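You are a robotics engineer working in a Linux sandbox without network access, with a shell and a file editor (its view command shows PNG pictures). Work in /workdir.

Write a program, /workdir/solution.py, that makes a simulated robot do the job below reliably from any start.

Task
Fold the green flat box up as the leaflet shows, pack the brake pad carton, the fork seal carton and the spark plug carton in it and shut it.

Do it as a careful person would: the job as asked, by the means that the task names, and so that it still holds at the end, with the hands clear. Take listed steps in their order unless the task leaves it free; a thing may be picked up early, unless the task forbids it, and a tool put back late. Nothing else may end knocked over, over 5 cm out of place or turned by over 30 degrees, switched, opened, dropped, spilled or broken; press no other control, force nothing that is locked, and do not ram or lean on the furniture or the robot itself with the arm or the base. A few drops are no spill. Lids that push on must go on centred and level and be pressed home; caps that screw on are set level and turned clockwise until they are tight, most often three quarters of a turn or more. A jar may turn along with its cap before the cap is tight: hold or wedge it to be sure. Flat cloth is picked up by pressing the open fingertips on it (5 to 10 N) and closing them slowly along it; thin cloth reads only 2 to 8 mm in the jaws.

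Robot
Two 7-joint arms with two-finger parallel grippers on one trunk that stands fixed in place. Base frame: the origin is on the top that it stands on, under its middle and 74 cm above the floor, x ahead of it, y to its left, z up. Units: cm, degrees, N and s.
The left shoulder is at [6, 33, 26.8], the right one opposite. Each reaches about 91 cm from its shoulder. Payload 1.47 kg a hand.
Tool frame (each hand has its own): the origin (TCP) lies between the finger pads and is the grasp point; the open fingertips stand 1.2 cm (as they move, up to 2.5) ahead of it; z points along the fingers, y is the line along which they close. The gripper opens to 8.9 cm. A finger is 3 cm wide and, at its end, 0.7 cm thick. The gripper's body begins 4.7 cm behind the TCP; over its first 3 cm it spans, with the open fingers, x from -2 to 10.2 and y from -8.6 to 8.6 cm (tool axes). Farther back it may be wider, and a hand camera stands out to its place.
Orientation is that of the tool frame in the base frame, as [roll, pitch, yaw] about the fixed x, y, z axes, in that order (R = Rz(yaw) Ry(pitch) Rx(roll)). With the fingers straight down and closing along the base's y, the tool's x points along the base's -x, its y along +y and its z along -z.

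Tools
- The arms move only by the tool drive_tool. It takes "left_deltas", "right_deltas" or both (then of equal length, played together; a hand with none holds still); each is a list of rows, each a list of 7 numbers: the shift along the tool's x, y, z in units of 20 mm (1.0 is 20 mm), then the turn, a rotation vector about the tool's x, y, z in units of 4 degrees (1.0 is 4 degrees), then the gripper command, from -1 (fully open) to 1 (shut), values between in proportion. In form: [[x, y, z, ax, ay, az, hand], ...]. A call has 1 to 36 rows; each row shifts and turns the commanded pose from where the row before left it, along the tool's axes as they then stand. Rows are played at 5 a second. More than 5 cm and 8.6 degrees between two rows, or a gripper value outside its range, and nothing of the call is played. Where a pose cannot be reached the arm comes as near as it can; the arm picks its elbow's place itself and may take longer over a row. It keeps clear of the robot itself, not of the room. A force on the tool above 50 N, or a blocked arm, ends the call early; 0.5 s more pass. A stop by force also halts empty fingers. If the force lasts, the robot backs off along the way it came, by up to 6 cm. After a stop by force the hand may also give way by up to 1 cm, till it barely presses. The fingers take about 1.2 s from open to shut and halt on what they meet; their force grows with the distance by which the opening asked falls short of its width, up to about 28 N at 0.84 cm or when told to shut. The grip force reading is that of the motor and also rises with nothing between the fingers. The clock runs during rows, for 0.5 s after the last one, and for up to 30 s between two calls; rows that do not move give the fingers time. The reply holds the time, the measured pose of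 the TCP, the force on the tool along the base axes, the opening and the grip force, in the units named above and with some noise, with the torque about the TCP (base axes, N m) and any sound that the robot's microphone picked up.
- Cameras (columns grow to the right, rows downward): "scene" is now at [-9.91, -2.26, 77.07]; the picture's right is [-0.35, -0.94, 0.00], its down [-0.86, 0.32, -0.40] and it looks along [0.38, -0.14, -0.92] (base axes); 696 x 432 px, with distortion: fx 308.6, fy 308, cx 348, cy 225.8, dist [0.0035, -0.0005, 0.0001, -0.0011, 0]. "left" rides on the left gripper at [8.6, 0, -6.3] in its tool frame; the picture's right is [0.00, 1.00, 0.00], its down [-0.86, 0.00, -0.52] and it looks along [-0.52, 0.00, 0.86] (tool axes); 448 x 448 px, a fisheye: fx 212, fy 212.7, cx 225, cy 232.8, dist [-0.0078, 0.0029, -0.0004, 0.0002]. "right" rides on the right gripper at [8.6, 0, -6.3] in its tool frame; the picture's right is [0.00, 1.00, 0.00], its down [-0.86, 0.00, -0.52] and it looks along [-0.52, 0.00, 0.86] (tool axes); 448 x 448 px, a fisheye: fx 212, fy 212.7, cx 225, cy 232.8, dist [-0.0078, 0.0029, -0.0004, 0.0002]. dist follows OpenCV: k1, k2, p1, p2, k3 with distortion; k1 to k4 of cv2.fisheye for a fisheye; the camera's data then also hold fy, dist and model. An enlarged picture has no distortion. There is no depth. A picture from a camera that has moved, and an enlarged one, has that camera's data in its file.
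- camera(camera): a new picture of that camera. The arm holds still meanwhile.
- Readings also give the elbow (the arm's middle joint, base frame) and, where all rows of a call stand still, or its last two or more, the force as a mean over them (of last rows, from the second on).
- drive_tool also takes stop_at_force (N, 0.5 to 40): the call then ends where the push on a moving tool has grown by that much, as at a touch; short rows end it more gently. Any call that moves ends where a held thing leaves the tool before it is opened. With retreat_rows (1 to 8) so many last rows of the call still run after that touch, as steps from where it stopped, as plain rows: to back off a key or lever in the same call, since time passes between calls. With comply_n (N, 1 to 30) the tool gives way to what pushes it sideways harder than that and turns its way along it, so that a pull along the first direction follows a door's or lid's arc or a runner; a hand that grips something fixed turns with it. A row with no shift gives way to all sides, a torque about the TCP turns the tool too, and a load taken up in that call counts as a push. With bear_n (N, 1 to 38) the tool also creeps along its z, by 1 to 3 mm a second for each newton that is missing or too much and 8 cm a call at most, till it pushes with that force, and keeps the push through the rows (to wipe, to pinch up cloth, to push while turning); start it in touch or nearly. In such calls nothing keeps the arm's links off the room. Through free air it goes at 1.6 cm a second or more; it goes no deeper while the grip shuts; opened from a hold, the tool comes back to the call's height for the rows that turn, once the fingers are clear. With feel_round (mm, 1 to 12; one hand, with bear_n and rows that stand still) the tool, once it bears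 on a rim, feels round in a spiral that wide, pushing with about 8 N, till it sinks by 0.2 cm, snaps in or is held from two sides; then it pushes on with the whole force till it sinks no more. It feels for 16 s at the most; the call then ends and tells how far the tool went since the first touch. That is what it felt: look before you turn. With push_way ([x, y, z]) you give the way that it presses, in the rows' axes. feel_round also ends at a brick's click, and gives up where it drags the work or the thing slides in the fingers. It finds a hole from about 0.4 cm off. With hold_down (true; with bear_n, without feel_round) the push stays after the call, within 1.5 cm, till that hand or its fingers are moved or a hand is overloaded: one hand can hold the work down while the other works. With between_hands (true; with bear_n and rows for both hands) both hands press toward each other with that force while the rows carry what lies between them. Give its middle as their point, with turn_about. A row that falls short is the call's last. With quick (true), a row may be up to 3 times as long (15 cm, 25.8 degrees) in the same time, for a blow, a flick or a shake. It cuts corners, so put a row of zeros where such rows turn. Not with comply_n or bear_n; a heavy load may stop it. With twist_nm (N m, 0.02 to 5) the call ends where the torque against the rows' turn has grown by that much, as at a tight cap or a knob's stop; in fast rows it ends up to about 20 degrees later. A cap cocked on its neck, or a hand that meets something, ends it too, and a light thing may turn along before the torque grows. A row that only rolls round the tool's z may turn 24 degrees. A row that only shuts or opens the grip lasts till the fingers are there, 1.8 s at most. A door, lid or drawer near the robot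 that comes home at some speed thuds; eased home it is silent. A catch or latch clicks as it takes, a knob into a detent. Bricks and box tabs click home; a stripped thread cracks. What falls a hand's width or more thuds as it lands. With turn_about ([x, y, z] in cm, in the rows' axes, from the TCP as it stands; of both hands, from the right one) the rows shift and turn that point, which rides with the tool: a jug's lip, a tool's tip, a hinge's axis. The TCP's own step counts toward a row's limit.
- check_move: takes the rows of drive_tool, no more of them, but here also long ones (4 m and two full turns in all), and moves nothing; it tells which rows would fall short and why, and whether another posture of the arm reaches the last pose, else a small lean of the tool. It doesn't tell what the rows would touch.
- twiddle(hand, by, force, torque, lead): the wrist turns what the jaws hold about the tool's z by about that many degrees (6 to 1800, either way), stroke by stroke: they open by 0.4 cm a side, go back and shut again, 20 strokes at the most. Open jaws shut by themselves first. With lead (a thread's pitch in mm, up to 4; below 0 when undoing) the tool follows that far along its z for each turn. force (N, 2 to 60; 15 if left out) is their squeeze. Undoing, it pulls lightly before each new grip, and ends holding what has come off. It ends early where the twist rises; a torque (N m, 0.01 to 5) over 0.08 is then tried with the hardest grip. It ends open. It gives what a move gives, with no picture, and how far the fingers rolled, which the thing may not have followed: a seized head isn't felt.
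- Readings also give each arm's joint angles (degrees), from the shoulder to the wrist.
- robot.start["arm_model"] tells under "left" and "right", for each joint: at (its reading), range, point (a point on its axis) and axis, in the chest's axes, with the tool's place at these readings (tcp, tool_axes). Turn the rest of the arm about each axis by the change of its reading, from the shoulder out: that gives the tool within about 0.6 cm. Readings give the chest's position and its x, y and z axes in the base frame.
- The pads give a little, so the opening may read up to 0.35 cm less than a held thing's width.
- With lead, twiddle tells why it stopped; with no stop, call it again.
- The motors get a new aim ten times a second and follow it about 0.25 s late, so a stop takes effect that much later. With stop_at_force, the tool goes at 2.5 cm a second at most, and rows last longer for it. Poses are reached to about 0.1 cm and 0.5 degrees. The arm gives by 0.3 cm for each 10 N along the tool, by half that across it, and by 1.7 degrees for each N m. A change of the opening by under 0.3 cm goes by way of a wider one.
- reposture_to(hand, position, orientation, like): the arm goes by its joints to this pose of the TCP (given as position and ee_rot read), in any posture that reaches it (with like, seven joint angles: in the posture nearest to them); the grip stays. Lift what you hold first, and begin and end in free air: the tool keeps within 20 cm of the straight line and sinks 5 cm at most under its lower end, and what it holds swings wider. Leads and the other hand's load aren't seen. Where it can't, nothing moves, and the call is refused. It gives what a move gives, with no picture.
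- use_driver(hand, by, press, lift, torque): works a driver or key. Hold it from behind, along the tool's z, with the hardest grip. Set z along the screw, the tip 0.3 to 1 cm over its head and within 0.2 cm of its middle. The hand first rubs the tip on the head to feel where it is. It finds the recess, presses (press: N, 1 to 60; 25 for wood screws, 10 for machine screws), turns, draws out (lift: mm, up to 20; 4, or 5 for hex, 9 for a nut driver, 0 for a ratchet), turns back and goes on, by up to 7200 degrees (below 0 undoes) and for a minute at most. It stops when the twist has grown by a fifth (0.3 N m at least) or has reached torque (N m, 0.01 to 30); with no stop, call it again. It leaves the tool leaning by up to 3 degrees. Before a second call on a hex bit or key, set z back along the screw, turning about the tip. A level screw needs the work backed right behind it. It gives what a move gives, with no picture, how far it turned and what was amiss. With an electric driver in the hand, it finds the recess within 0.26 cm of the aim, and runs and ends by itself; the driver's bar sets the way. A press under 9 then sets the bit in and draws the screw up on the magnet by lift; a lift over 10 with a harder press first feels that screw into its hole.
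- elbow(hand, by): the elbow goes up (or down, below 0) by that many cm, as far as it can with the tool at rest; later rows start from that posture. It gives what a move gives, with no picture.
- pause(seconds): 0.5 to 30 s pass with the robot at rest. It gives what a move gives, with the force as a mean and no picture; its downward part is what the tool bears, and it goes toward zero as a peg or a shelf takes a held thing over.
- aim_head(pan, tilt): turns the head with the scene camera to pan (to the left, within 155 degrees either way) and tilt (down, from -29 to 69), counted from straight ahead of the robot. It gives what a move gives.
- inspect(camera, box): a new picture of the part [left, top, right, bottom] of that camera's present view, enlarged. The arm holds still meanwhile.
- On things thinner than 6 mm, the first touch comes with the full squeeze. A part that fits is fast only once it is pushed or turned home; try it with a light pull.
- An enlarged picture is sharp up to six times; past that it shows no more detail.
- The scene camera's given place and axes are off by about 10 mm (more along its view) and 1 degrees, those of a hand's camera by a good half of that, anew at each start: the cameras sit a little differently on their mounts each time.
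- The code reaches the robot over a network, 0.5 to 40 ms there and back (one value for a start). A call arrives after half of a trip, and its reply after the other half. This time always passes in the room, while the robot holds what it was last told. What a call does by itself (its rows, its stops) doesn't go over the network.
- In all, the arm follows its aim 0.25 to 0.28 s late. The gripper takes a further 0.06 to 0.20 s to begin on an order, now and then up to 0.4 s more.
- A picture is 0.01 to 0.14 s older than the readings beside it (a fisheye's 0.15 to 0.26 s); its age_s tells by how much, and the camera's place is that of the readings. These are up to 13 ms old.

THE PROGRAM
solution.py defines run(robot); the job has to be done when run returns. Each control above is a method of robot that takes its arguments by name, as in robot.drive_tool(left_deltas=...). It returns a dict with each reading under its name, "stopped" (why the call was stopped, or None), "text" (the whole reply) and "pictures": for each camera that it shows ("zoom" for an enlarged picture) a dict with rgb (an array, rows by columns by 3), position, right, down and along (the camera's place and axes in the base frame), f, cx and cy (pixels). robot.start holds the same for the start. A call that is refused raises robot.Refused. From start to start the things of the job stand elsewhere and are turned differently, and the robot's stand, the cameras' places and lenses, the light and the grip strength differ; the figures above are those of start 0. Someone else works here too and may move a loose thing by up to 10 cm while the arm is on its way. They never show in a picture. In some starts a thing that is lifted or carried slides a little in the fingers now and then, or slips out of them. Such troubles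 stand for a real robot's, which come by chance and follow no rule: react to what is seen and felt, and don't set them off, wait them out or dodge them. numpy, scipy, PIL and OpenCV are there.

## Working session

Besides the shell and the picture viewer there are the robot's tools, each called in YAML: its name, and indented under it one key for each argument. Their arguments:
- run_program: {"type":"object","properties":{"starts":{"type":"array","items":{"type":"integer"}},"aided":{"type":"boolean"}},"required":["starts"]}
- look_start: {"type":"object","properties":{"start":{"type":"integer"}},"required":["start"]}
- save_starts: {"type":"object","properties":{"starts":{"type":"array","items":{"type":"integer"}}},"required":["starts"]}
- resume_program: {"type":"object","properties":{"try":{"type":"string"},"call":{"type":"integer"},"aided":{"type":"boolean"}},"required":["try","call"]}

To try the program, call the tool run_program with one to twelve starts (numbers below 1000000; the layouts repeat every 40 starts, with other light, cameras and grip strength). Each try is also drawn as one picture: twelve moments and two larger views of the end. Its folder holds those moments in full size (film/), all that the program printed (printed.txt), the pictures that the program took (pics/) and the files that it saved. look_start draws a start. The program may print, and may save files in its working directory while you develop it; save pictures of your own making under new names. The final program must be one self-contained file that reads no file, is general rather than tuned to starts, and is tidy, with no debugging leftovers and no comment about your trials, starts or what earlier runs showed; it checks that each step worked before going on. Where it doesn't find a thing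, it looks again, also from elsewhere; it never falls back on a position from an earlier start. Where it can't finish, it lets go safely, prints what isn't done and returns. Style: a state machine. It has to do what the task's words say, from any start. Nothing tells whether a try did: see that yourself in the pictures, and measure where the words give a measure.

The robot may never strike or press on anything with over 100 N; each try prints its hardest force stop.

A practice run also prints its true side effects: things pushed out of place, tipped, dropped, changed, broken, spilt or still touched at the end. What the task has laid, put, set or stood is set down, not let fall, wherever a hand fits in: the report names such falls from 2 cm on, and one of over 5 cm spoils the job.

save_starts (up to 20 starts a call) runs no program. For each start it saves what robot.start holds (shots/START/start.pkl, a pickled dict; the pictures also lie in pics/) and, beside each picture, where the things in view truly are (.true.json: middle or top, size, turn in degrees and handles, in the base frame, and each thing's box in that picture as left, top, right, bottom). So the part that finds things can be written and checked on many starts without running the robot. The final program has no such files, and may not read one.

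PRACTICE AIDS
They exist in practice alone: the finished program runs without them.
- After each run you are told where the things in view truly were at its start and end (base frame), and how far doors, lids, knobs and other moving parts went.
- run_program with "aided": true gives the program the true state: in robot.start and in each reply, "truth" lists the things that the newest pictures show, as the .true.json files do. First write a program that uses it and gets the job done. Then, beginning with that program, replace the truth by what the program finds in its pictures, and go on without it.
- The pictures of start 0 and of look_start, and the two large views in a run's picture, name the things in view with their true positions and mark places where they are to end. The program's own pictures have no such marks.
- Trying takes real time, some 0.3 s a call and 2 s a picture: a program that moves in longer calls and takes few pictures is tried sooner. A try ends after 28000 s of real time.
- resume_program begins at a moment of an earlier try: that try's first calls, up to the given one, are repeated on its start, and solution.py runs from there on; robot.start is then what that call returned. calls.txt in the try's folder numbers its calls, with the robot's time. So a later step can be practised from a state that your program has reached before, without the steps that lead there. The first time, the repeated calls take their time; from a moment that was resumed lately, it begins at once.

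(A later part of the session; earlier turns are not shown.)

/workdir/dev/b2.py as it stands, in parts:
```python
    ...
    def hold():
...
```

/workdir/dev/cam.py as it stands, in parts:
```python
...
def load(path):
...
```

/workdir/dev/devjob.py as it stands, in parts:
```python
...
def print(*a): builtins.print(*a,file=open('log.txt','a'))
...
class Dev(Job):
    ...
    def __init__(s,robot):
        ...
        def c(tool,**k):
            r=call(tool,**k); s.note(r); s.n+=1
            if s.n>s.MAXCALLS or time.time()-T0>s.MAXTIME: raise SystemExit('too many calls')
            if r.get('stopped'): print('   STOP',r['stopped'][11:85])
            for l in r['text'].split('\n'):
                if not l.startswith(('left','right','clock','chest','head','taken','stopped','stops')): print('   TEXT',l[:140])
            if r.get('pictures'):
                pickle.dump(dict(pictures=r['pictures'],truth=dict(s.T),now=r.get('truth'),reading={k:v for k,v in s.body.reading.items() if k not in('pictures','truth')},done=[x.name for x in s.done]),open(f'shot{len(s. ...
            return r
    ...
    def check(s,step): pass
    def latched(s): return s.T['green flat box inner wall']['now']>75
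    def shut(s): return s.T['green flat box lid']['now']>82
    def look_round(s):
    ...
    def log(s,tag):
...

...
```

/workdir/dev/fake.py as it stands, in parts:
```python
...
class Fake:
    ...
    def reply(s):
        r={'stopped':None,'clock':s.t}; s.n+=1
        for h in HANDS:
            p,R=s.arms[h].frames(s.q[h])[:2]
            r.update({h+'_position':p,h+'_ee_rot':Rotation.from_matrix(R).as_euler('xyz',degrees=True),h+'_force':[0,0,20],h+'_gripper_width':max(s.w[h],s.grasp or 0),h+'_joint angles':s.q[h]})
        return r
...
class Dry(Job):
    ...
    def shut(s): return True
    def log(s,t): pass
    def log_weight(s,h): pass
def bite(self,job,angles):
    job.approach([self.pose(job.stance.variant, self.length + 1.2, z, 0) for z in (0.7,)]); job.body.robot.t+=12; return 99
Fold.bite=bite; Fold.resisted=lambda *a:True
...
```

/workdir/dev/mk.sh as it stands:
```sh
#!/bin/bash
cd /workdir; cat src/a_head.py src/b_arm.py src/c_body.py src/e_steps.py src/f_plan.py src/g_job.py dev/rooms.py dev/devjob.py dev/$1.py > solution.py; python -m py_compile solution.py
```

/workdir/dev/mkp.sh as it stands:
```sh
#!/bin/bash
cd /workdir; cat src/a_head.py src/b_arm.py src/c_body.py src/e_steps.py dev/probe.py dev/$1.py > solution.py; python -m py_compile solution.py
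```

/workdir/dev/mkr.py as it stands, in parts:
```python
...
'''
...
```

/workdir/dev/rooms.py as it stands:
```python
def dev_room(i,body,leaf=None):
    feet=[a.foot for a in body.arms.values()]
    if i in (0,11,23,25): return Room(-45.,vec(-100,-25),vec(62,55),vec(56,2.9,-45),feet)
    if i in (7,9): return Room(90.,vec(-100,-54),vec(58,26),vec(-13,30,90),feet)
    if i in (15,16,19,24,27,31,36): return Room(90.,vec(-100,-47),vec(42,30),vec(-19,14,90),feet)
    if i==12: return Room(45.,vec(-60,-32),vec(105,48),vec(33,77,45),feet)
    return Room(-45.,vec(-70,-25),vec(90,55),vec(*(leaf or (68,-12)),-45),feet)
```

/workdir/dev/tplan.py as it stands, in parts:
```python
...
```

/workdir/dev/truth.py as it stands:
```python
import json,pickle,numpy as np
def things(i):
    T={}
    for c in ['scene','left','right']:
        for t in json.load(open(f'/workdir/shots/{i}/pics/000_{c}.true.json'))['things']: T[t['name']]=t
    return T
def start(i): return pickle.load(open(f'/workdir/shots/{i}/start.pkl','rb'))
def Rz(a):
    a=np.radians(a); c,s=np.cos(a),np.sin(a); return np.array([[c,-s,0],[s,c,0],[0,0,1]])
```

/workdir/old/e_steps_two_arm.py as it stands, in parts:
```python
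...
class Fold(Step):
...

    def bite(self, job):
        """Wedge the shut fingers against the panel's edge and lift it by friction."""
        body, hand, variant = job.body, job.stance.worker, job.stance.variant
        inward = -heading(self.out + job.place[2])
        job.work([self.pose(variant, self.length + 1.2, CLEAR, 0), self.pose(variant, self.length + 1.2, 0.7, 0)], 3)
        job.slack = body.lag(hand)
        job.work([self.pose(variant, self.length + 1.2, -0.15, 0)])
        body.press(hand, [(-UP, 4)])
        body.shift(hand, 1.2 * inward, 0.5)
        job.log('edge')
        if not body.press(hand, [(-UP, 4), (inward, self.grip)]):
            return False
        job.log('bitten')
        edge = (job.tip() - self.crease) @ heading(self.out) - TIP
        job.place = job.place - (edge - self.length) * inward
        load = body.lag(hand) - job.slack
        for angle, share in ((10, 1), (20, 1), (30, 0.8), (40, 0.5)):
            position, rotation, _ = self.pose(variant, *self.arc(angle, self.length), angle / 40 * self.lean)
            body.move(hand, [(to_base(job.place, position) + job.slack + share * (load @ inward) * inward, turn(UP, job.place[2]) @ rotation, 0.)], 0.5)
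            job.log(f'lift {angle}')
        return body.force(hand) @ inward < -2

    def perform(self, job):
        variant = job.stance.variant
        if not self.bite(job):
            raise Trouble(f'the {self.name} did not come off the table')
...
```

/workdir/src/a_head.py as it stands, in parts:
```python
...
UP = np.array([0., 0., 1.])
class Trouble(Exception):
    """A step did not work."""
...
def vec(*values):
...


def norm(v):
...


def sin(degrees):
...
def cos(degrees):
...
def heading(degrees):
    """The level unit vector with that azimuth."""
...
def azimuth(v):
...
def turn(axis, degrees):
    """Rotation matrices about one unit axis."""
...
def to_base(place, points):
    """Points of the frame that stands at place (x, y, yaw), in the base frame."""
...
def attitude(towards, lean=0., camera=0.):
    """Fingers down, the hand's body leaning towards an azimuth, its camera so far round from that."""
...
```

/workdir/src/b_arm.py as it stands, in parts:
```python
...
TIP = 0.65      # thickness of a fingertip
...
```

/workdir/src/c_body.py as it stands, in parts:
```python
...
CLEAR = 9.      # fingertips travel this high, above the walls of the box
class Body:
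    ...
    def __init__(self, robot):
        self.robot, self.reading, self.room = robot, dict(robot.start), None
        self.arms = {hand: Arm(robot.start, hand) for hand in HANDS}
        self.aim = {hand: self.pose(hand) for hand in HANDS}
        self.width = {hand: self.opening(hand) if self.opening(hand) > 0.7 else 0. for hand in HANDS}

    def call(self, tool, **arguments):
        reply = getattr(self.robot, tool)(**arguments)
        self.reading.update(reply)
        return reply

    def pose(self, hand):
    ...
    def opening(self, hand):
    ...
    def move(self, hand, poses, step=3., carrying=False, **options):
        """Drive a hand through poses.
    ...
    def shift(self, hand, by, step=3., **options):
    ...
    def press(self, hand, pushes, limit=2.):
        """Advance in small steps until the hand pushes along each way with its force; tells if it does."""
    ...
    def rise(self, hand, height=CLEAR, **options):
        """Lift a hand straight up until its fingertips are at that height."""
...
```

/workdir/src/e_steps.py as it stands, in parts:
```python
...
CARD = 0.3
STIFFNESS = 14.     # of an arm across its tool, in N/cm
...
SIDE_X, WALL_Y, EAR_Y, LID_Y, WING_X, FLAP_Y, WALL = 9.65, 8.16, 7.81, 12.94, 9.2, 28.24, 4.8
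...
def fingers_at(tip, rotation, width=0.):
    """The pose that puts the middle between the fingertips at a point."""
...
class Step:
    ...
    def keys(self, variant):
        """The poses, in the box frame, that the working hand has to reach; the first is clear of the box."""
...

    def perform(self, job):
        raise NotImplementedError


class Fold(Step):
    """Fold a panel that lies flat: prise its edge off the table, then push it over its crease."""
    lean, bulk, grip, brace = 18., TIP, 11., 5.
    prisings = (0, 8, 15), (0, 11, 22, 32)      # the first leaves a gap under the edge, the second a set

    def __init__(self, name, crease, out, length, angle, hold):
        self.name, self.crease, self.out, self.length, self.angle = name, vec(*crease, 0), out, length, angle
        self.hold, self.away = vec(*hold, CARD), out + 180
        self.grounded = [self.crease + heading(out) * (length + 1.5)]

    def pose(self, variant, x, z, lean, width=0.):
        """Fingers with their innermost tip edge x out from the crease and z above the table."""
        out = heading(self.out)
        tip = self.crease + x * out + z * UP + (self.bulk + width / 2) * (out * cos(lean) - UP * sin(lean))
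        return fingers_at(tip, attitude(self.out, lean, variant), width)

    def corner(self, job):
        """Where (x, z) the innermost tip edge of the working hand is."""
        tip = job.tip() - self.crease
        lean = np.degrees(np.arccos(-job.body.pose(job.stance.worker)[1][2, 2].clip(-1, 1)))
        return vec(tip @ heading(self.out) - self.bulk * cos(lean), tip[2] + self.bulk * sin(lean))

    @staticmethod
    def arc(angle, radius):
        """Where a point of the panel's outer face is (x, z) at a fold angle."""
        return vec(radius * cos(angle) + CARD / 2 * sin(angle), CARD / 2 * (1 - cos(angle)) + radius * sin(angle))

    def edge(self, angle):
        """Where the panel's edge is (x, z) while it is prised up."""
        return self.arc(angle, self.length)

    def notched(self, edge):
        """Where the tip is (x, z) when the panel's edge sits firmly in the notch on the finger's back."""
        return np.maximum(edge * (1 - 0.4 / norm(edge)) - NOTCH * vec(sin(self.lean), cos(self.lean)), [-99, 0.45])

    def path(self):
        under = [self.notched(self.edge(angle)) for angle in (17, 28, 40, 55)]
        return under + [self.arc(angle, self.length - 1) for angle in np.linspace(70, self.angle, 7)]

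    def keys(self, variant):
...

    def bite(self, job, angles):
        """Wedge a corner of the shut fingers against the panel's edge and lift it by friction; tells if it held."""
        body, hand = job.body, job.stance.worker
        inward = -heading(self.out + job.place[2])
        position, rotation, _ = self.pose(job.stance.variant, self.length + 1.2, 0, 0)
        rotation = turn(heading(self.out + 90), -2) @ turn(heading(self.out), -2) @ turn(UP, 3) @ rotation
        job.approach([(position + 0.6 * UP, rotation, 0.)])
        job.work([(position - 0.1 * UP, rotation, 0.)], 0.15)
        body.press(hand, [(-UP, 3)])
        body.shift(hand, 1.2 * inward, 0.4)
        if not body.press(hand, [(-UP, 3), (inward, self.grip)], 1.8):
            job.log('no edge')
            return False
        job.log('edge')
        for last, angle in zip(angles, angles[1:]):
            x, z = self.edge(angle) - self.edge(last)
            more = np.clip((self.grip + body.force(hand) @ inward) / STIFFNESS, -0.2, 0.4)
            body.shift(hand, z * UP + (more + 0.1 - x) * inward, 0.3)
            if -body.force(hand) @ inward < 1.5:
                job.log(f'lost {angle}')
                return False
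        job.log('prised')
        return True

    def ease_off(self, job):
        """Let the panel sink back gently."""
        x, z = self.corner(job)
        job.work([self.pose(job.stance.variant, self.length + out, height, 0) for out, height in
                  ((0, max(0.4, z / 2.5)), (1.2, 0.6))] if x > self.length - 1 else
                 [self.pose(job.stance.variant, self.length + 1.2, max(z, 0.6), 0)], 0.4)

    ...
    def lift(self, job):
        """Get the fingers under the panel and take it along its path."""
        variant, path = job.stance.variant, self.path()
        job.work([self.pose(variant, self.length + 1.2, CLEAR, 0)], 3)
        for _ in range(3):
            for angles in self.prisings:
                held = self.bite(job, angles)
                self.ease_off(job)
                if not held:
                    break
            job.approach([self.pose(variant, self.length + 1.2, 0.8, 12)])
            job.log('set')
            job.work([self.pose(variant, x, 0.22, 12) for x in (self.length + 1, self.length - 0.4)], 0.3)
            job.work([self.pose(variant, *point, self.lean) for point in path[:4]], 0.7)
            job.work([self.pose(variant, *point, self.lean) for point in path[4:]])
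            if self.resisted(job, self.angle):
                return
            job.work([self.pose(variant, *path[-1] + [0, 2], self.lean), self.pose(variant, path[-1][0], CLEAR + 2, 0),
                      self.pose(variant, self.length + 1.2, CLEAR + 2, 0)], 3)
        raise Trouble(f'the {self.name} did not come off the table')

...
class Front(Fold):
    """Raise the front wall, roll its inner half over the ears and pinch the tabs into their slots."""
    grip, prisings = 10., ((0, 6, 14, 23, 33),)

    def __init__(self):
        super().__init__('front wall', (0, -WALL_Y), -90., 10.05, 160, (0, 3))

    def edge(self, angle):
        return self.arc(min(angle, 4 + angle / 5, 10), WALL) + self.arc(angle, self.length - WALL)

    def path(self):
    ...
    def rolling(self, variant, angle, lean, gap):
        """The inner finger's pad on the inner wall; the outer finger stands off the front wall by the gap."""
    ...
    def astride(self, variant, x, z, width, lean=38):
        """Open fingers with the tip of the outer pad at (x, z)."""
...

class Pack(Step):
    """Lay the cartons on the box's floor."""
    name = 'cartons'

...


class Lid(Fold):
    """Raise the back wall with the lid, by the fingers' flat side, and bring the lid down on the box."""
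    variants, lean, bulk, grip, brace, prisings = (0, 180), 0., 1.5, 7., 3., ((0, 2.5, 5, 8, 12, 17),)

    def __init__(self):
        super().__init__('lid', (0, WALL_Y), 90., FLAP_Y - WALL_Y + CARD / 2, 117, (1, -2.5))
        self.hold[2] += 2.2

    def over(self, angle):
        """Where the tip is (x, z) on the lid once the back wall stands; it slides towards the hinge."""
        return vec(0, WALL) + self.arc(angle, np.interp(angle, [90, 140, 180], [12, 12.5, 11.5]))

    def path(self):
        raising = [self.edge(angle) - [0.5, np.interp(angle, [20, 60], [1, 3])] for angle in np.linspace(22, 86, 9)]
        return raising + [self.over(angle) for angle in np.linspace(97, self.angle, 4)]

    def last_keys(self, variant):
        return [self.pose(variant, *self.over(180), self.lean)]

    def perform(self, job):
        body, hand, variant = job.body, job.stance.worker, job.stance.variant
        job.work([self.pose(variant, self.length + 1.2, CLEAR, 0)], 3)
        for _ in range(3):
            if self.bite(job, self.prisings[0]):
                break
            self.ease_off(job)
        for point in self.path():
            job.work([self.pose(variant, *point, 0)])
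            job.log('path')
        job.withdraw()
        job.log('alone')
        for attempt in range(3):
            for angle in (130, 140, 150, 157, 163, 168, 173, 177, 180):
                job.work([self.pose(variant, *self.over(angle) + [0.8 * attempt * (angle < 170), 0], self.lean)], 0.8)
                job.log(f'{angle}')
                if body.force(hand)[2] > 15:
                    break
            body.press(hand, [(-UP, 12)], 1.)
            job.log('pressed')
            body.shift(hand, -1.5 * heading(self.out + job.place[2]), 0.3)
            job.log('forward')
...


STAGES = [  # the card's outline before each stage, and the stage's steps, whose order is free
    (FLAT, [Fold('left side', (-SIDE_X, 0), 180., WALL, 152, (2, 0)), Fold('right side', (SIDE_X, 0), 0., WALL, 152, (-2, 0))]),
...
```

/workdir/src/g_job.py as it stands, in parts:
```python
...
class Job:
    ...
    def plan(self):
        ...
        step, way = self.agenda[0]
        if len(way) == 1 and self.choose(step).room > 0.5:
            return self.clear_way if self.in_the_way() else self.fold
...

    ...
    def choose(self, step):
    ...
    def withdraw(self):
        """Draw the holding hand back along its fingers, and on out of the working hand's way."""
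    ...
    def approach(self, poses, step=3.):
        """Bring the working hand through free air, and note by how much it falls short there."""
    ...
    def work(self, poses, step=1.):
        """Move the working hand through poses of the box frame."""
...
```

```bash
cd /workdir; cat runs/054_start88/log.txt | cut -c1-150 | tail -62; cat /tmp/fake2.txt
```

```text
t0 #0 == clear_way right side [ 45.3 -57.2 -42. ]
t23 #13 == clear_way right side [ 45.3 -57.2 -42. ]
t43 #26 == clear_way right side [ 45.3 -57.2 -42. ]
t63 #39 == slide right side [ 45.3 -57.2 -42. ]
t77 #50 == slide right side [ 38.7 -45.6 -43. ]
t86 #60 == fold right side [ 36.8 -42.9 -43. ]
 edge t107 r tip[15.3 -0 0.1] F[10 0 3] H[-5 0 15] | d[0.4 -0.1] 
 prised t109 r tip[15.1 -0.1 1 ] F[12 -0 -0] H[-6 1 15] | d[0.2 -0.1] RS=12
 edge t116 r tip[15.3 -0.1 0.1] F[10 -1 2] H[-5 -0 13] | d[0.4 -0.1] RS=0
 prised t120 r tip[14.4 -0.2 2.6] F[10 -1 2] H[-6 1 14] | d[0.3 -0.2] RS=33
 set t124 r tip[16.3 -0.1 0.5] F[-0 -1 0] H[-6 1 14] | d[0.3 -0.2] RS=9
 felt 152 9.3 t131 r tip[7.5 0 2.4] F[5 -2 8] H[-5 -0 14] | d[0.3 -0.2] RBE=-14 RFE=-14 RS=141
 held t138 r tip[7.2 0 2 ] F[7 -3 10] H[-6 1 13] | d[0.3 -0.2] RBE=-37 RFE=-37 RS=149
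 left t140 r tip[12.7 -0 8.8] F[0 -1 0] H[-5 1 14] | d[0.3 -0.2] RBE=-16 RFE=-16 RS=87
t140 #99 == slide left side [ 36.8 -42.9 -43. ]
t156 #108 == fold left side [  38.9  -39.2 -102. ]
 edge t177 l tip[-15.1 0.1 0 ] F[-10 -3 5] H[3 -0 15] | d[0 0] 
 prised t179 l tip[-14.8 0.1 0.9] F[-10 1 -1] H[5 -0 15] | d[0.1 0 ] LS=10
 edge t190 l tip[-14.9 0.2 0 ] F[-11 -2 3] H[6 -1 15] | d[0.1 0.1] LS=0
 prised t194 l tip[-13.9 0.3 2.6] F[-12 -1 3] H[7 -0 15] | d[0.2 0.1] LS=34
 set t198 l tip[-16.2 0 0.8] F[0 -1 0] H[6 0 14] | d[0.2 0.1] LS=12
 felt 152 9.2 t206 l tip[-7.2 0.1 2.3] F[-5 -2 7] H[6 1 13] | d[0.3 0.2] LBE=-11 LFE=-11 LS=140
 held t212 l tip[-7 0.1 2 ] F[-6 -3 10] H[5 1 14] | d[0.3 0.2] LBE=-27 LFE=-27 LS=146
 left t214 l tip[-12.9 0.1 8.7] F[0 0 0] H[6 1 14] | d[0.3 0.2] LBE=-11 LFE=-11 LS=86
t214 #149 == fold left front ear [  38.9  -39.2 -102. ]
 held t228 l tip[-6.6 -6.2 1.5] F[1 -0 1] H[-1 -0 11] | d[0.2 0.1] LFE=141
 left t230 l tip[-7.9 -11.2 9.1] F[-0 0 -0] H[0 1 12] | d[0.2 0.1] LFE=81 LS=84
t230 #157 == fold right front ear [  38.9  -39.2 -102. ]
 held t252 r tip[6.5 -6.1 1.6] F[0 -0 -2] H[0 -0 8] | d[0.1 0 ] RFE=141 RS=85
 left t254 r tip[ 7.7 -11 9.2] F[0 0 0] H[-0 0 9] | d[0.1 0 ] RFE=81
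t254 #170 == fold right back ear [  39.   -39.4 -103. ]
 held t277 r tip[6.3 6 1.5] F[-0 0 1] H[-2 -1 8] | d[0 0] RBE=143
 left t279 r tip[7.7 10.8 8.9] F[1 -0 -1] H[-1 -1 9] | d[0 0] RBE=82 RS=83
t279 #183 == slide left back ear [  39.   -39.5 -103. ]
t296 #192 == fold left back ear [  33.2  -17.9 -152. ]
 held t319 r tip[-6.5 6 1.5] F[1 1 -0] H[0 -1 9] | d[0 0] LBE=144
 left t321 r tip[-7.6 11.3 8.9] F[-1 0 0] H[-1 -1 10] | d[0 0] LBE=82
t321 #206 == slide front wall [  33.2  -17.9 -152. ]
t335 #215 == fold front wall [  33.1  -18.  -152. ]
 edge t359 r tip[-0 -18.9 0.1] F[2 -9 2] H[-1 3 16] | d[0 0] LS=86
 prised t365 r tip[-0.1 -17.6 4 ] F[1 -9 3] H[1 6 13] | d[-0.1 0 ] FW=10 IW=13 WT=14
 set t368 r tip[ 0.1 -20 0.4] F[0 -2 -0] H[-0 3 15] | d[-0.1 0 ] FW=0 IW=-0 WT=-0
 felt 160 -0.1 t377 r tip[0.1 -5.4 5.9] F[0 0 -1] H[2 4 16] | d[0 0] 
 edge t389 r tip[-0.2 -18.9 0.1] F[1 -9 3] H[0 3 16] | d[0 0] 
 prised t394 r tip[-0.2 -17.6 3.9] F[ 1 -10 2] H[1 3 15] | d[-0.1 0 ] FW=9 IW=14 WT=15
 set t398 r tip[-0.1 -19.8 0.5] F[0 -1 0] H[0 5 15] | d[-0.1 0 ] FW=0 IW=-0 WT=-0
 felt 160 0.2 t407 r tip[0 -5.4 5.8] F[0 -1 -1] H[0 3 15] | d[-0.1 0 ] 
 edge t415 r tip[-0.2 -18.9 0.1] F[2 -8 3] H[-1 2 15] | d[-0.1 0 ] 
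 prised t420 r tip[-0.3 -17.6 3.8] F[ 2 -12 3] H[-1 4 14] | d[-0.1 0 ] FW=8 IW=14 WT=15
 set t424 r tip[-0.1 -19.9 0.7] F[-1 -0 -1] H[0 6 15] | d[-0.1 0 ] FW=0 IW=-1 WT=0
 felt 160 0.1 t433 r tip[-0 -5.4 5.9] F[-0 0 -0] H[-0 4 15] | d[-0.1 0 ] 
fold: the front wall did not come off the table
t438 #288 == slide front wall [  33.1  -17.8 -152. ]
t452 #296 == slide front wall [  33.1  -17.9 -152. ]
t461 #303 == slide front wall [  33.2  -17.9 -152. ]
clear_way: the arms find no free way
start 0 [ 26. -28. -58.] chart 62s: | done 0 robot 15s calls 7 cpu 64s []
clear_way: no arm can take the brake pad carton where it has to go
start 1 [ 52. -57. -24.] chart 161s: f[15. 15.] s[30. 24.] | done 0 robot 38s calls 20 cpu 166s []
clear_way: the arms find no free way
start 2 [ 37. -56. -44.] chart 113s: f[39.  9.] s[21.  9.] | done 0 robot 57s calls 31 cpu 118s []
pack: the arms find no free way
start 3 [ 52. -66. -40.] chart 146s: f[42. 12.] s[24. 12.] b[33. 27.] ->[ 36. -42. -40.]. RS. ->[  39.  -39. -100.] LS. LFE RFE. RBE. ->[  33.  -18. -150.] LBE. FW. LLW. LF ->[  33.  -21. -120.] RLW. C | done 10 robot 575s calls 243 cpu 190s []
clear_way: the arms find no free way
start 4 [ 49. -62. -25.] chart 134s: f[39.  9.] s[21.  9.] | done 0 robot 52s calls 30 cpu 139s []
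start 5 [ 46. -55. -52.] chart 140s: f[36. 12.] s[18.  9.] b[33. 27.] ->[ 36. -42. -52.]. RS. ->[ 39. -42. -82.] LS. RFE. RBE. ->[  36.  -18. -132.] LFE. LBE. FW. RLW. ->[  39.  -18. -182.] LLW. LF C L. | done 12 robot 659s calls 280 cpu 178s []
clear_way: the arms find no free way
start 6 [ 44. -58. -75.] chart 126s: f[36. 12.] s[18.  9.] | done 0 robot 49s calls 29 cpu 130s []
start 7 [ 30.  40. 124.] chart 183s: f[ 15. -15.] s[ 30. -21.] b[ 42. -18.] ->[ 42.  30. 124.]. LS. RS. RFE ->[ 42.  24. 164.] LFE. LBE. RBE. FW. LLW. ->[ 42.  24. 184.] RLW. LF. C L. | done 12 robot 618s calls 270 cpu 214s []
slide: no arm can slide the box on
start 9 [26. 42. 58.] chart 165s: s[ 12. -15.] b[ 21. -24.] ->[39. 39. 58.] | done 0 robot 37s calls 21 cpu 169s []
clear_way: the arms find no free way
start 10 [ 50. -55. -46.] chart 139s: f[48.  6.] s[33. 15.] | done 0 robot 42s calls 23 cpu 143s []
clear_way: no arm can take the fork seal carton where it has to go
start 11 [ 32. -32. -69.] chart 59s: b[33. 27.] LS. | done 1 robot 80s calls 29 cpu 66s []
clear_way: the arms find no free way
start 12 [64. 49.  6.] chart 112s: f[21. -9.] s[15.  6.] | done 0 robot 49s calls 27 cpu 116s []
pack: the arms find no free way
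start 13 [ 42. -57. -38.] chart 103s: f[39. 12.] s[18.  9.] b[33. 27.] ->[ 36. -42. -38.]. RS. ->[ 39. -39. -98.] LS. LFE RFE. RBE. ->[  33.  -18. -148.] LBE. FW. LLW. ->[  33.  -24. -128.] RLW. LF C | done 10 robot 584s calls 241 cpu 130s []
clear_way: the arms find no free way
start 14 [ 43. -57. -66.] chart 96s: f[39.  9.] s[18.  9.] | done 0 robot 51s calls 31 cpu 99s []
clear_way: no arm can take the fork seal carton where it has to go
start 15 [32. 23. 68.] chart 95s: | done 0 robot 0s calls 0 cpu 96s []
```

```bash
cd /workdir; pkill -f "dev/fake.py"; pkill -f "for i in"; cat runs/054_start*/log.txt | awk '{print $1,($1=="lost"||$1=="no"?$2:"")}' | sort | uniq -c | sort -rn | head -12; grep -h "STOP" runs/054_start*/log.txt; grep -h " set " runs/054_start*/log.txt | grep -v FW= | sed 's/.*| //' | tr '\n' ';' | cut -c1-700; ps aux | grep -c fake.py; python - <<'E'
import pickle,glob
d=pickle.load(open(sorted(glob.glob('runs/054_start208/shot*.pkl'))[-1],'rb'))
print(d['reading'].keys())
E
```

```text
     51 edge 
     50 prised 
     41 left 
     39 held 
     33 set 
     33 felt 
     13 path 
      7 up 
      6 t0 
      6 open 
      6 fold: 
      5 w 
   STOP row 3 (right hand): the force on the tool passed its limit at 50 N (the re
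d[0.4 -0.2] RS=8;d[0.2 0.1] LS=10;d[0.2 -0.2] RS=11;d[0.1 0.1] LS=8;d[0.2 -0.2] RS=11;d[0.1 0.1] LS=11;d[0.3 0.3] ;d[0.5 0.3] LS=15;d[0.3 0.1] LLW=12;d[-0.1 0.2] RLW=11;d[-0.1 0 ] LF=13;d[-0.2 -0.3] RS=10;d[0.3 0.2] LS=9;d[-0 -0.1] RS=12;d[0.1 0.2] LS=11;d[0.3 -0.2] RS=9;d[0.2 0.1] LS=12;
1
dict_keys(['stopped', 'text', 'clock', 'left_position', 'left_ee_rot', 'left_force', 'left_torque', 'left_gripper_width', 'left_finger_force', 'left_joint angles', 'left_elbow', 'right_position', 'right_ee_rot', 'right_force', 'right_torque', 'right_gripper_width', 'right_finger_force', 'right_joint angles', 'right_elbow', 'chest position', 'chest axes', 'head pan, tilt', 'arm_model', 'taken', "right joints allow a turn about the tool's z of", 'left_mean force', 'right_mean force', "left joints allow a turn about the tool's z of", 'left hand out of reach, approached as far as the arm can', 'heard'])
```

```bash
cd /workdir; python - <<'E'
p='src/e_steps.py'; s=open(p).read()
s=s.replace("""    prisings = (0, 8, 15), (0, 11, 22, 32)      # the first leaves a gap under the edge, the second a set
""","""    prising = 0, 8, 16, 25, 34, 43      # far enough for the crease to take a set
""")
s=s.replace("""for angle in (17, 28, 40, 55)]
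        return under""","""for angle in (28, 40, 55)]
        return under""")
a=s.index("    def bite(self, job, angles):"); b=s.index("    def ease_off(self, job):")
s=s[:a]+'''    def bite(self, job):
        """Wedge a corner of the shut fingers against the panel's edge and lift it by friction; tells if it slipped."""
        body, hand = job.body, job.stance.worker
        inward = -heading(self.out + job.place[2])
        position, rotation, _ = self.pose(job.stance.variant, self.length + 1.2, 0, 0)
        rotation = turn(heading(self.out + 90), -2) @ turn(heading(self.out), -2) @ turn(UP, 3) @ rotation
        job.approach([(position + 0.6 * UP, rotation, 0.)])
        job.work([(position - 0.1 * UP, rotation, 0.)], 0.15)
        body.press(hand, [(-UP, 3)])
        body.shift(hand, 1.2 * inward, 0.4)
        body.press(hand, [(-UP, 3), (inward, self.grip)], 1.8)
        job.log('edge')
        if -body.force(hand) @ inward < 5:      # the edge stands off the table already
            return False
        for last, angle in zip(self.prising, self.prising[1:]):
            x, z = self.edge(angle) - self.edge(last)
            more = np.clip((self.grip + body.force(hand) @ inward) / STIFFNESS, -0.2, 0.4)
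            body.shift(hand, z * UP + (more + 0.1 - x) * inward, 0.3)
            if -body.force(hand) @ inward < 1.5:
                job.log(f'lost {angle}')
                return last < 25
        job.log('prised')
        return False

'''+s[b:]
s=s.replace("""        for _ in range(3):
            for angles in self.prisings:
                held = self.bite(job, angles)
                self.ease_off(job)
                if not held:
                    break
            job.approach([self.pose(variant, self.length + 1.2, 0.8, 12)])
            job.log('set')
            job.work([self.pose(variant, x, 0.22, 12) for x in (self.length + 1, self.length - 0.4)], 0.3)
            job.work([self.pose(variant, *point, self.lean) for point in path[:4]], 0.7)
            job.work([self.pose(variant, *point, self.lean) for point in path[4:]])
""","""        for _ in range(4):
            slipped = self.bite(job)
            self.ease_off(job)
            if slipped:
                continue
            job.approach([self.pose(variant, self.length + 1.2, 0.9, self.lean)])
            job.log('set')
            job.work([self.pose(variant, self.length + x, z, self.lean) for x, z in ((0.7, 0.3), (-0.4, 0.4))], 0.3)
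            job.work([self.pose(variant, *point, self.lean) for point in path[:3]], 0.7)
            job.work([self.pose(variant, *point, self.lean) for point in path[3:]])
""")
s=s.replace("grip, prisings = 10., ((0, 6, 14, 23, 33),)","grip, prising = 10., (0, 6, 14, 23, 33, 43, 52)")
a=s.index("    def perform(self, job):\n        body, hand, variant = job.body, job.stance.worker, job.stance.variant\n        out = heading"); b=s.index("class Pack(Step):")
s=s[:a]+'''    def perform(self, job):
        body, hand, variant = job.body, job.stance.worker, job.stance.variant
        self.lift(job)
        for x, z, lean in ((-3.4, 5.2, 18), (-3.3, 4.4, 14), (-4.5, 3.7, 8), (-4.3, 3.0, 2), (-4.1, 2.4, 0)):
            job.work([self.pose(variant, x, z, lean)], 0.6)
            if body.force(hand)[2] > 20:
                break
        job.log('shut')
        job.work([self.pose(variant, x, z, 14) for x, z in ((-3.8, 4.5), (-3, 7.5), (-1, 10), (1, 11.5))], 1.5)
        job.log('released')
        clicks = body.clicks
        for attempt in range(4):
            job.approach([self.astride(variant, 8, 9.5, 8.5), self.astride(variant, 3.8, 2.2, 8.5)], 2)
            job.work([self.astride(variant, x, 3.3, width) for x, width in ((0.4, 8.5), (0.4, 5.6))], 1)
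            job.log('up')
            for angle, lean, gap in ((172, 36, 0.3), (188, 28, 0.3), (203, 18, 0.2), (217, 8, 0.1), (230, 0, 0), (242, 0, 0)):
                job.work([self.rolling(variant, angle, lean, gap)], 1.5)
                job.log(f'open {angle}')
            job.work([self.pose(variant, -1.6 - TIP, 1.5, 0, 1.75)])
            job.log('low')
            job.work([self.pose(variant, -0.33 - TIP, 1.6, 0, 0.)])
            body.call('pause', seconds=1)
            job.log('pinched')
            if body.opening(hand) > 1.2:
                body.shift(hand, 0.5 * UP, 0.2)
                job.log('lifted')
                body.shift(hand, -0.5 * UP, 0.2)
                job.log('lowered')
            body.move(hand, [(None, None, 3.)])
            body.rise(hand, CLEAR + 1)
            job.log('left')
            job.approach([self.pose(variant, -0.4 - TIP, z, 0) for z in (CLEAR + 1, 5.8)])
            job.work([self.pose(variant, -0.4 - TIP, 5.1, 0)], 0.2)
            firm = body.press(hand, [(-UP, 10)], 0.8) and body.press(hand, [(-UP, 24)])
            job.log(f'top {firm} {body.clicks - clicks}')
            body.rise(hand, CLEAR + 2)
            if firm and body.clicks > clicks:
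                return
        raise Trouble('the tabs of the front wall did not click')


'''+s[b:]
a=s.index("class Lid(Fold):"); b=s.index("STAGES = [")
s=s[:a]+'''class Lid(Fold):
    """Crease the back wall by a wing, then push it up with the lid and bring the lid down on the box."""
    variants = tuple(itertools.product((0, 180), (1, -1)))      # the camera's side and the wing
    lean, bulk, brace = 15., 1.5, 0.

    def __init__(self):
        super().__init__('lid', (0, WALL_Y), 90., FLAP_Y - WALL_Y + CARD / 2, 110, (1.7, -3))
        self.hold[2] += 2.2

    def pose(self, variant, x, z, lean, width=0.):
        return super().pose(variant[0], x, z, lean, width)

    @staticmethod
    def by_wing(variant, wall, lid, width, short=0.):
        """Fingers astride a wing, with the back wall and the lid at fold angles, drawn back by so much."""
        camera, side = variant
        tip, rotation = vec(side * WING_X, 20.5, 1.5), attitude(90, 25, camera)
        for y, angle in ((LID_Y, lid), (WALL_Y, wall)):
            hinge, fold = vec(0, y, CARD / 2), turn([1, 0, 0], angle)
            tip, rotation = hinge + fold @ (tip - hinge), fold @ rotation
        return fingers_at(tip - short * rotation[:, 2], rotation, width)

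    @staticmethod
    def over(angle):
        """Where the tip is (x, z) on the lid once the back wall stands."""
        return vec(0, WALL) + Fold.arc(angle, np.interp(angle, [90, 150, 180], [13, 10.5, 11.2]))

    def path(self):
        below = 2.8 * vec(sin(self.lean), cos(self.lean))
        return ([self.edge(angle) - below for angle in np.linspace(12, 72, 7)] + [self.arc(84, 17.6)]
                + [self.over(angle) for angle in (96, self.angle)])

    def keys(self, variant):
        return [self.by_wing(variant, 0, 0, 3, CLEAR), self.by_wing(variant, 0, 0, 0), self.by_wing(variant, 60, -18, 0),
                self.pose(variant, self.length + 1.5, 1.5, self.lean), self.pose(variant, *self.over(self.angle), self.lean)]

    def last_keys(self, variant):
        return [self.pose(variant, *self.over(180), self.lean)]

    def perform(self, job):
        body, hand, variant = job.body, job.stance.worker, job.stance.variant
        job.approach([self.by_wing(variant, 0, 0, 3.2, short) for short in (CLEAR, 3.5)])
        job.work([self.by_wing(variant, 0, 0, width) for width in (3.2, 0)], 1.5)
        job.watch('pinched')
        for wall, lid in ((15, 0), (30, -3), (45, -10), (60, -18)):
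            job.work([self.by_wing(variant, wall, lid, 0)])
            job.log(f'wall {wall}')
        body.call('pause', seconds=3)
        job.work([self.by_wing(variant, wall, lid, 0) for wall, lid in ((48, -8), (36, -2))])
        job.log('lowered')
        job.work([self.by_wing(variant, 36, -2, 3.2, short) for short in (0, CLEAR)], 2)
        job.watch('let go')
        job.work([self.pose(variant, self.length + 1.5, z, self.lean) for z in (19, 1.5)], 3)
        for point in self.path():
            job.work([self.pose(variant, *point, self.lean)], 1.5)
            job.log('path')
        job.withdraw()
        job.watch('alone')
        for force, seconds in ((12, 5), (20, 15), (28, 30)):
            for angle in (120, 130, 140, 150, 157, 163, 168, 173, 177, 180):
                job.work([self.pose(variant, *self.over(angle), self.lean)], 0.8)
                job.log(f'{angle}')
                if body.force(hand)[2] > 15:
                    break
            body.press(hand, [(-UP, force)], 1.)
            job.log('pressed')
            body.shift(hand, -heading(self.out + job.place[2]), 0.3)
            job.log('forward')
            body.call('pause', seconds=seconds)
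            body.shift(hand, UP, 0.3)
            job.log('up 1')
            body.shift(hand, 3 * UP, 0.6)
            job.watch('up 4')
            if job.shut():
                body.call('pause', seconds=20)
                job.watch('later')
                break
            job.work([self.pose(variant, *self.over(angle), self.lean) for angle in (140, 120)])
            job.log('back')


'''+s[b:]
open(p,'w').write(s)

p='src/c_body.py'; s=open(p).read()
s=s.replace("""self.robot, self.reading, self.room = robot, dict(robot.start), None""","""self.robot, self.reading, self.room, self.clicks = robot, dict(robot.start), None, 0""")
s=s.replace("""        self.reading.update(reply)
        return reply""","""        self.reading.update(reply)
        self.clicks += str(reply.get('heard')).count('click')
        return reply""")
open(p,'w').write(s)

p='dev/devjob.py'; s=open(p).read()
s=s.replace("    def latched(s)","""    def watch(s,tag):
        if tag=='pinched':
            c=to_base(s.place,vec(0,6,0)); s.body.call('aim_head',pan=float(azimuth(c)),tilt=float(min(68,np.degrees(np.arctan2(72,norm(c))))))
        else: s.body.call('camera',camera='scene')
        s.log(tag)
    def latched(s)""")
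s=s.replace("return s.T['green flat box lid']['now']>82","return s.T['green flat box lid']['now']>82 and s.T['green flat box back wall']['now']>80")
open(p,'w').write(s)
p='dev/fake.py'; s=open(p).read()
s=s.replace("def bite(self,job,angles):","def bite(self,job):").replace("job.body.robot.t+=12; return 99","job.body.robot.t+=12; return False")
s=s.replace("    def log(s,t): pass","    def log(s,t): pass\n    def watch(s,t): pass").replace("r={'stopped':None,","r={'heard':'click','stopped':None,")
open(p,'w').write(s)
p='src/g_job.py'; s=open(p).read()
s=s.replace("if len(way) == 1 and self.choose(step).room > 0.5:","if len(way) == 1 and self.choose(step).room > -1:")
open(p,'w').write(s)
E
python - <<'E'
import pickle,glob
d=pickle.load(open(sorted(glob.glob('/workdir/runs/054_start208/shot*.pkl'))[-1],'rb'))
for k in ('heard','taken','left hand out of reach, approached as far as the arm can',"left joints allow a turn about the tool's z of"): print(k,repr(d['reading'][k]))
E
export OMP_NUM_THREADS=1 OPENBLAS_NUM_THREADS=1; rm -f /tmp/chart*.pkl;  (python dev/fake.py 8 > /tmp/f8.txt 2>&1 &) ; time python dev/tplan.py 8; sleep 25; cat /tmp/f8.txt
```

```text
heard 'click, click'
taken ''
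left hand out of reach, approached as far as the arm can 'row 5 (row 5: the arm is stretched; short by 1.7 cm and 4.0 degrees)'
left joints allow a turn about the tool's z of [150.0, -200.0]
start 8 [45.3, -57.2] -42.0 124s 1s
   -> [ 36. -42. -42.] (6) RS:r2.8
   -> [  39.  -39. -102.] (8) LS:l3.7 LFE:l3.3 RFE:r3.3 RBE:r3.6
   -> [  33.  -18. -152.] (13) LBE:r3.6 FW:r2.3 LLW:r3.9
   -> [  33.  -21. -122.] (5) RLW:r5.0 LF:r4.6 C:l4.7 L:r4.1
start 8 [ 45. -57. -42.] chart 125s: f[48.  3.] s[24. 12.] b[39. 18.] ->[ 36. -42. -42.]. RS. ->[  39.  -39. -102.] LS. LFE RFE. RBE. ->[  33.  -18. -152.] LBE. FW. LLW. ->[  33.  -21. -122.] RLW. LF C L. | done 12 robot 590s calls 266 cpu 149s []
real	2m9.276s
user	2m1.521s
sys	0m2.721s
```

```bash
cd /workdir; export OMP_NUM_THREADS=1 OPENBLAS_NUM_THREADS=1; python - <<'E'
p='dev/devjob.py'; s=open(p).read()
s=s.replace("if not l.startswith(('left','right','clock','chest','head','taken','stopped','stops')):","if 'out of reach' in l or not l.startswith(('left','right','clock','chest','head','taken','stopped','stops')):")
open(p,'w').write(s)
E
python dev/mkr.py "Dev.patience=3; Dev.MAXTIME=3000" 8; dev/mk.sh r1; (nice python dev/fake.py 0 1 2 3 4 5 6 7 9 10 11 12 13 14 17 18 20 21 22 > /tmp/fake2.txt 2>&1 &); (nice python dev/fake.py 15 16 19 23 24 25 27 31 36 26 28 29 30 32 33 34 35 37 38 39 > /tmp/fake3.txt 2>&1 &)
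```

```text
(no output)
```

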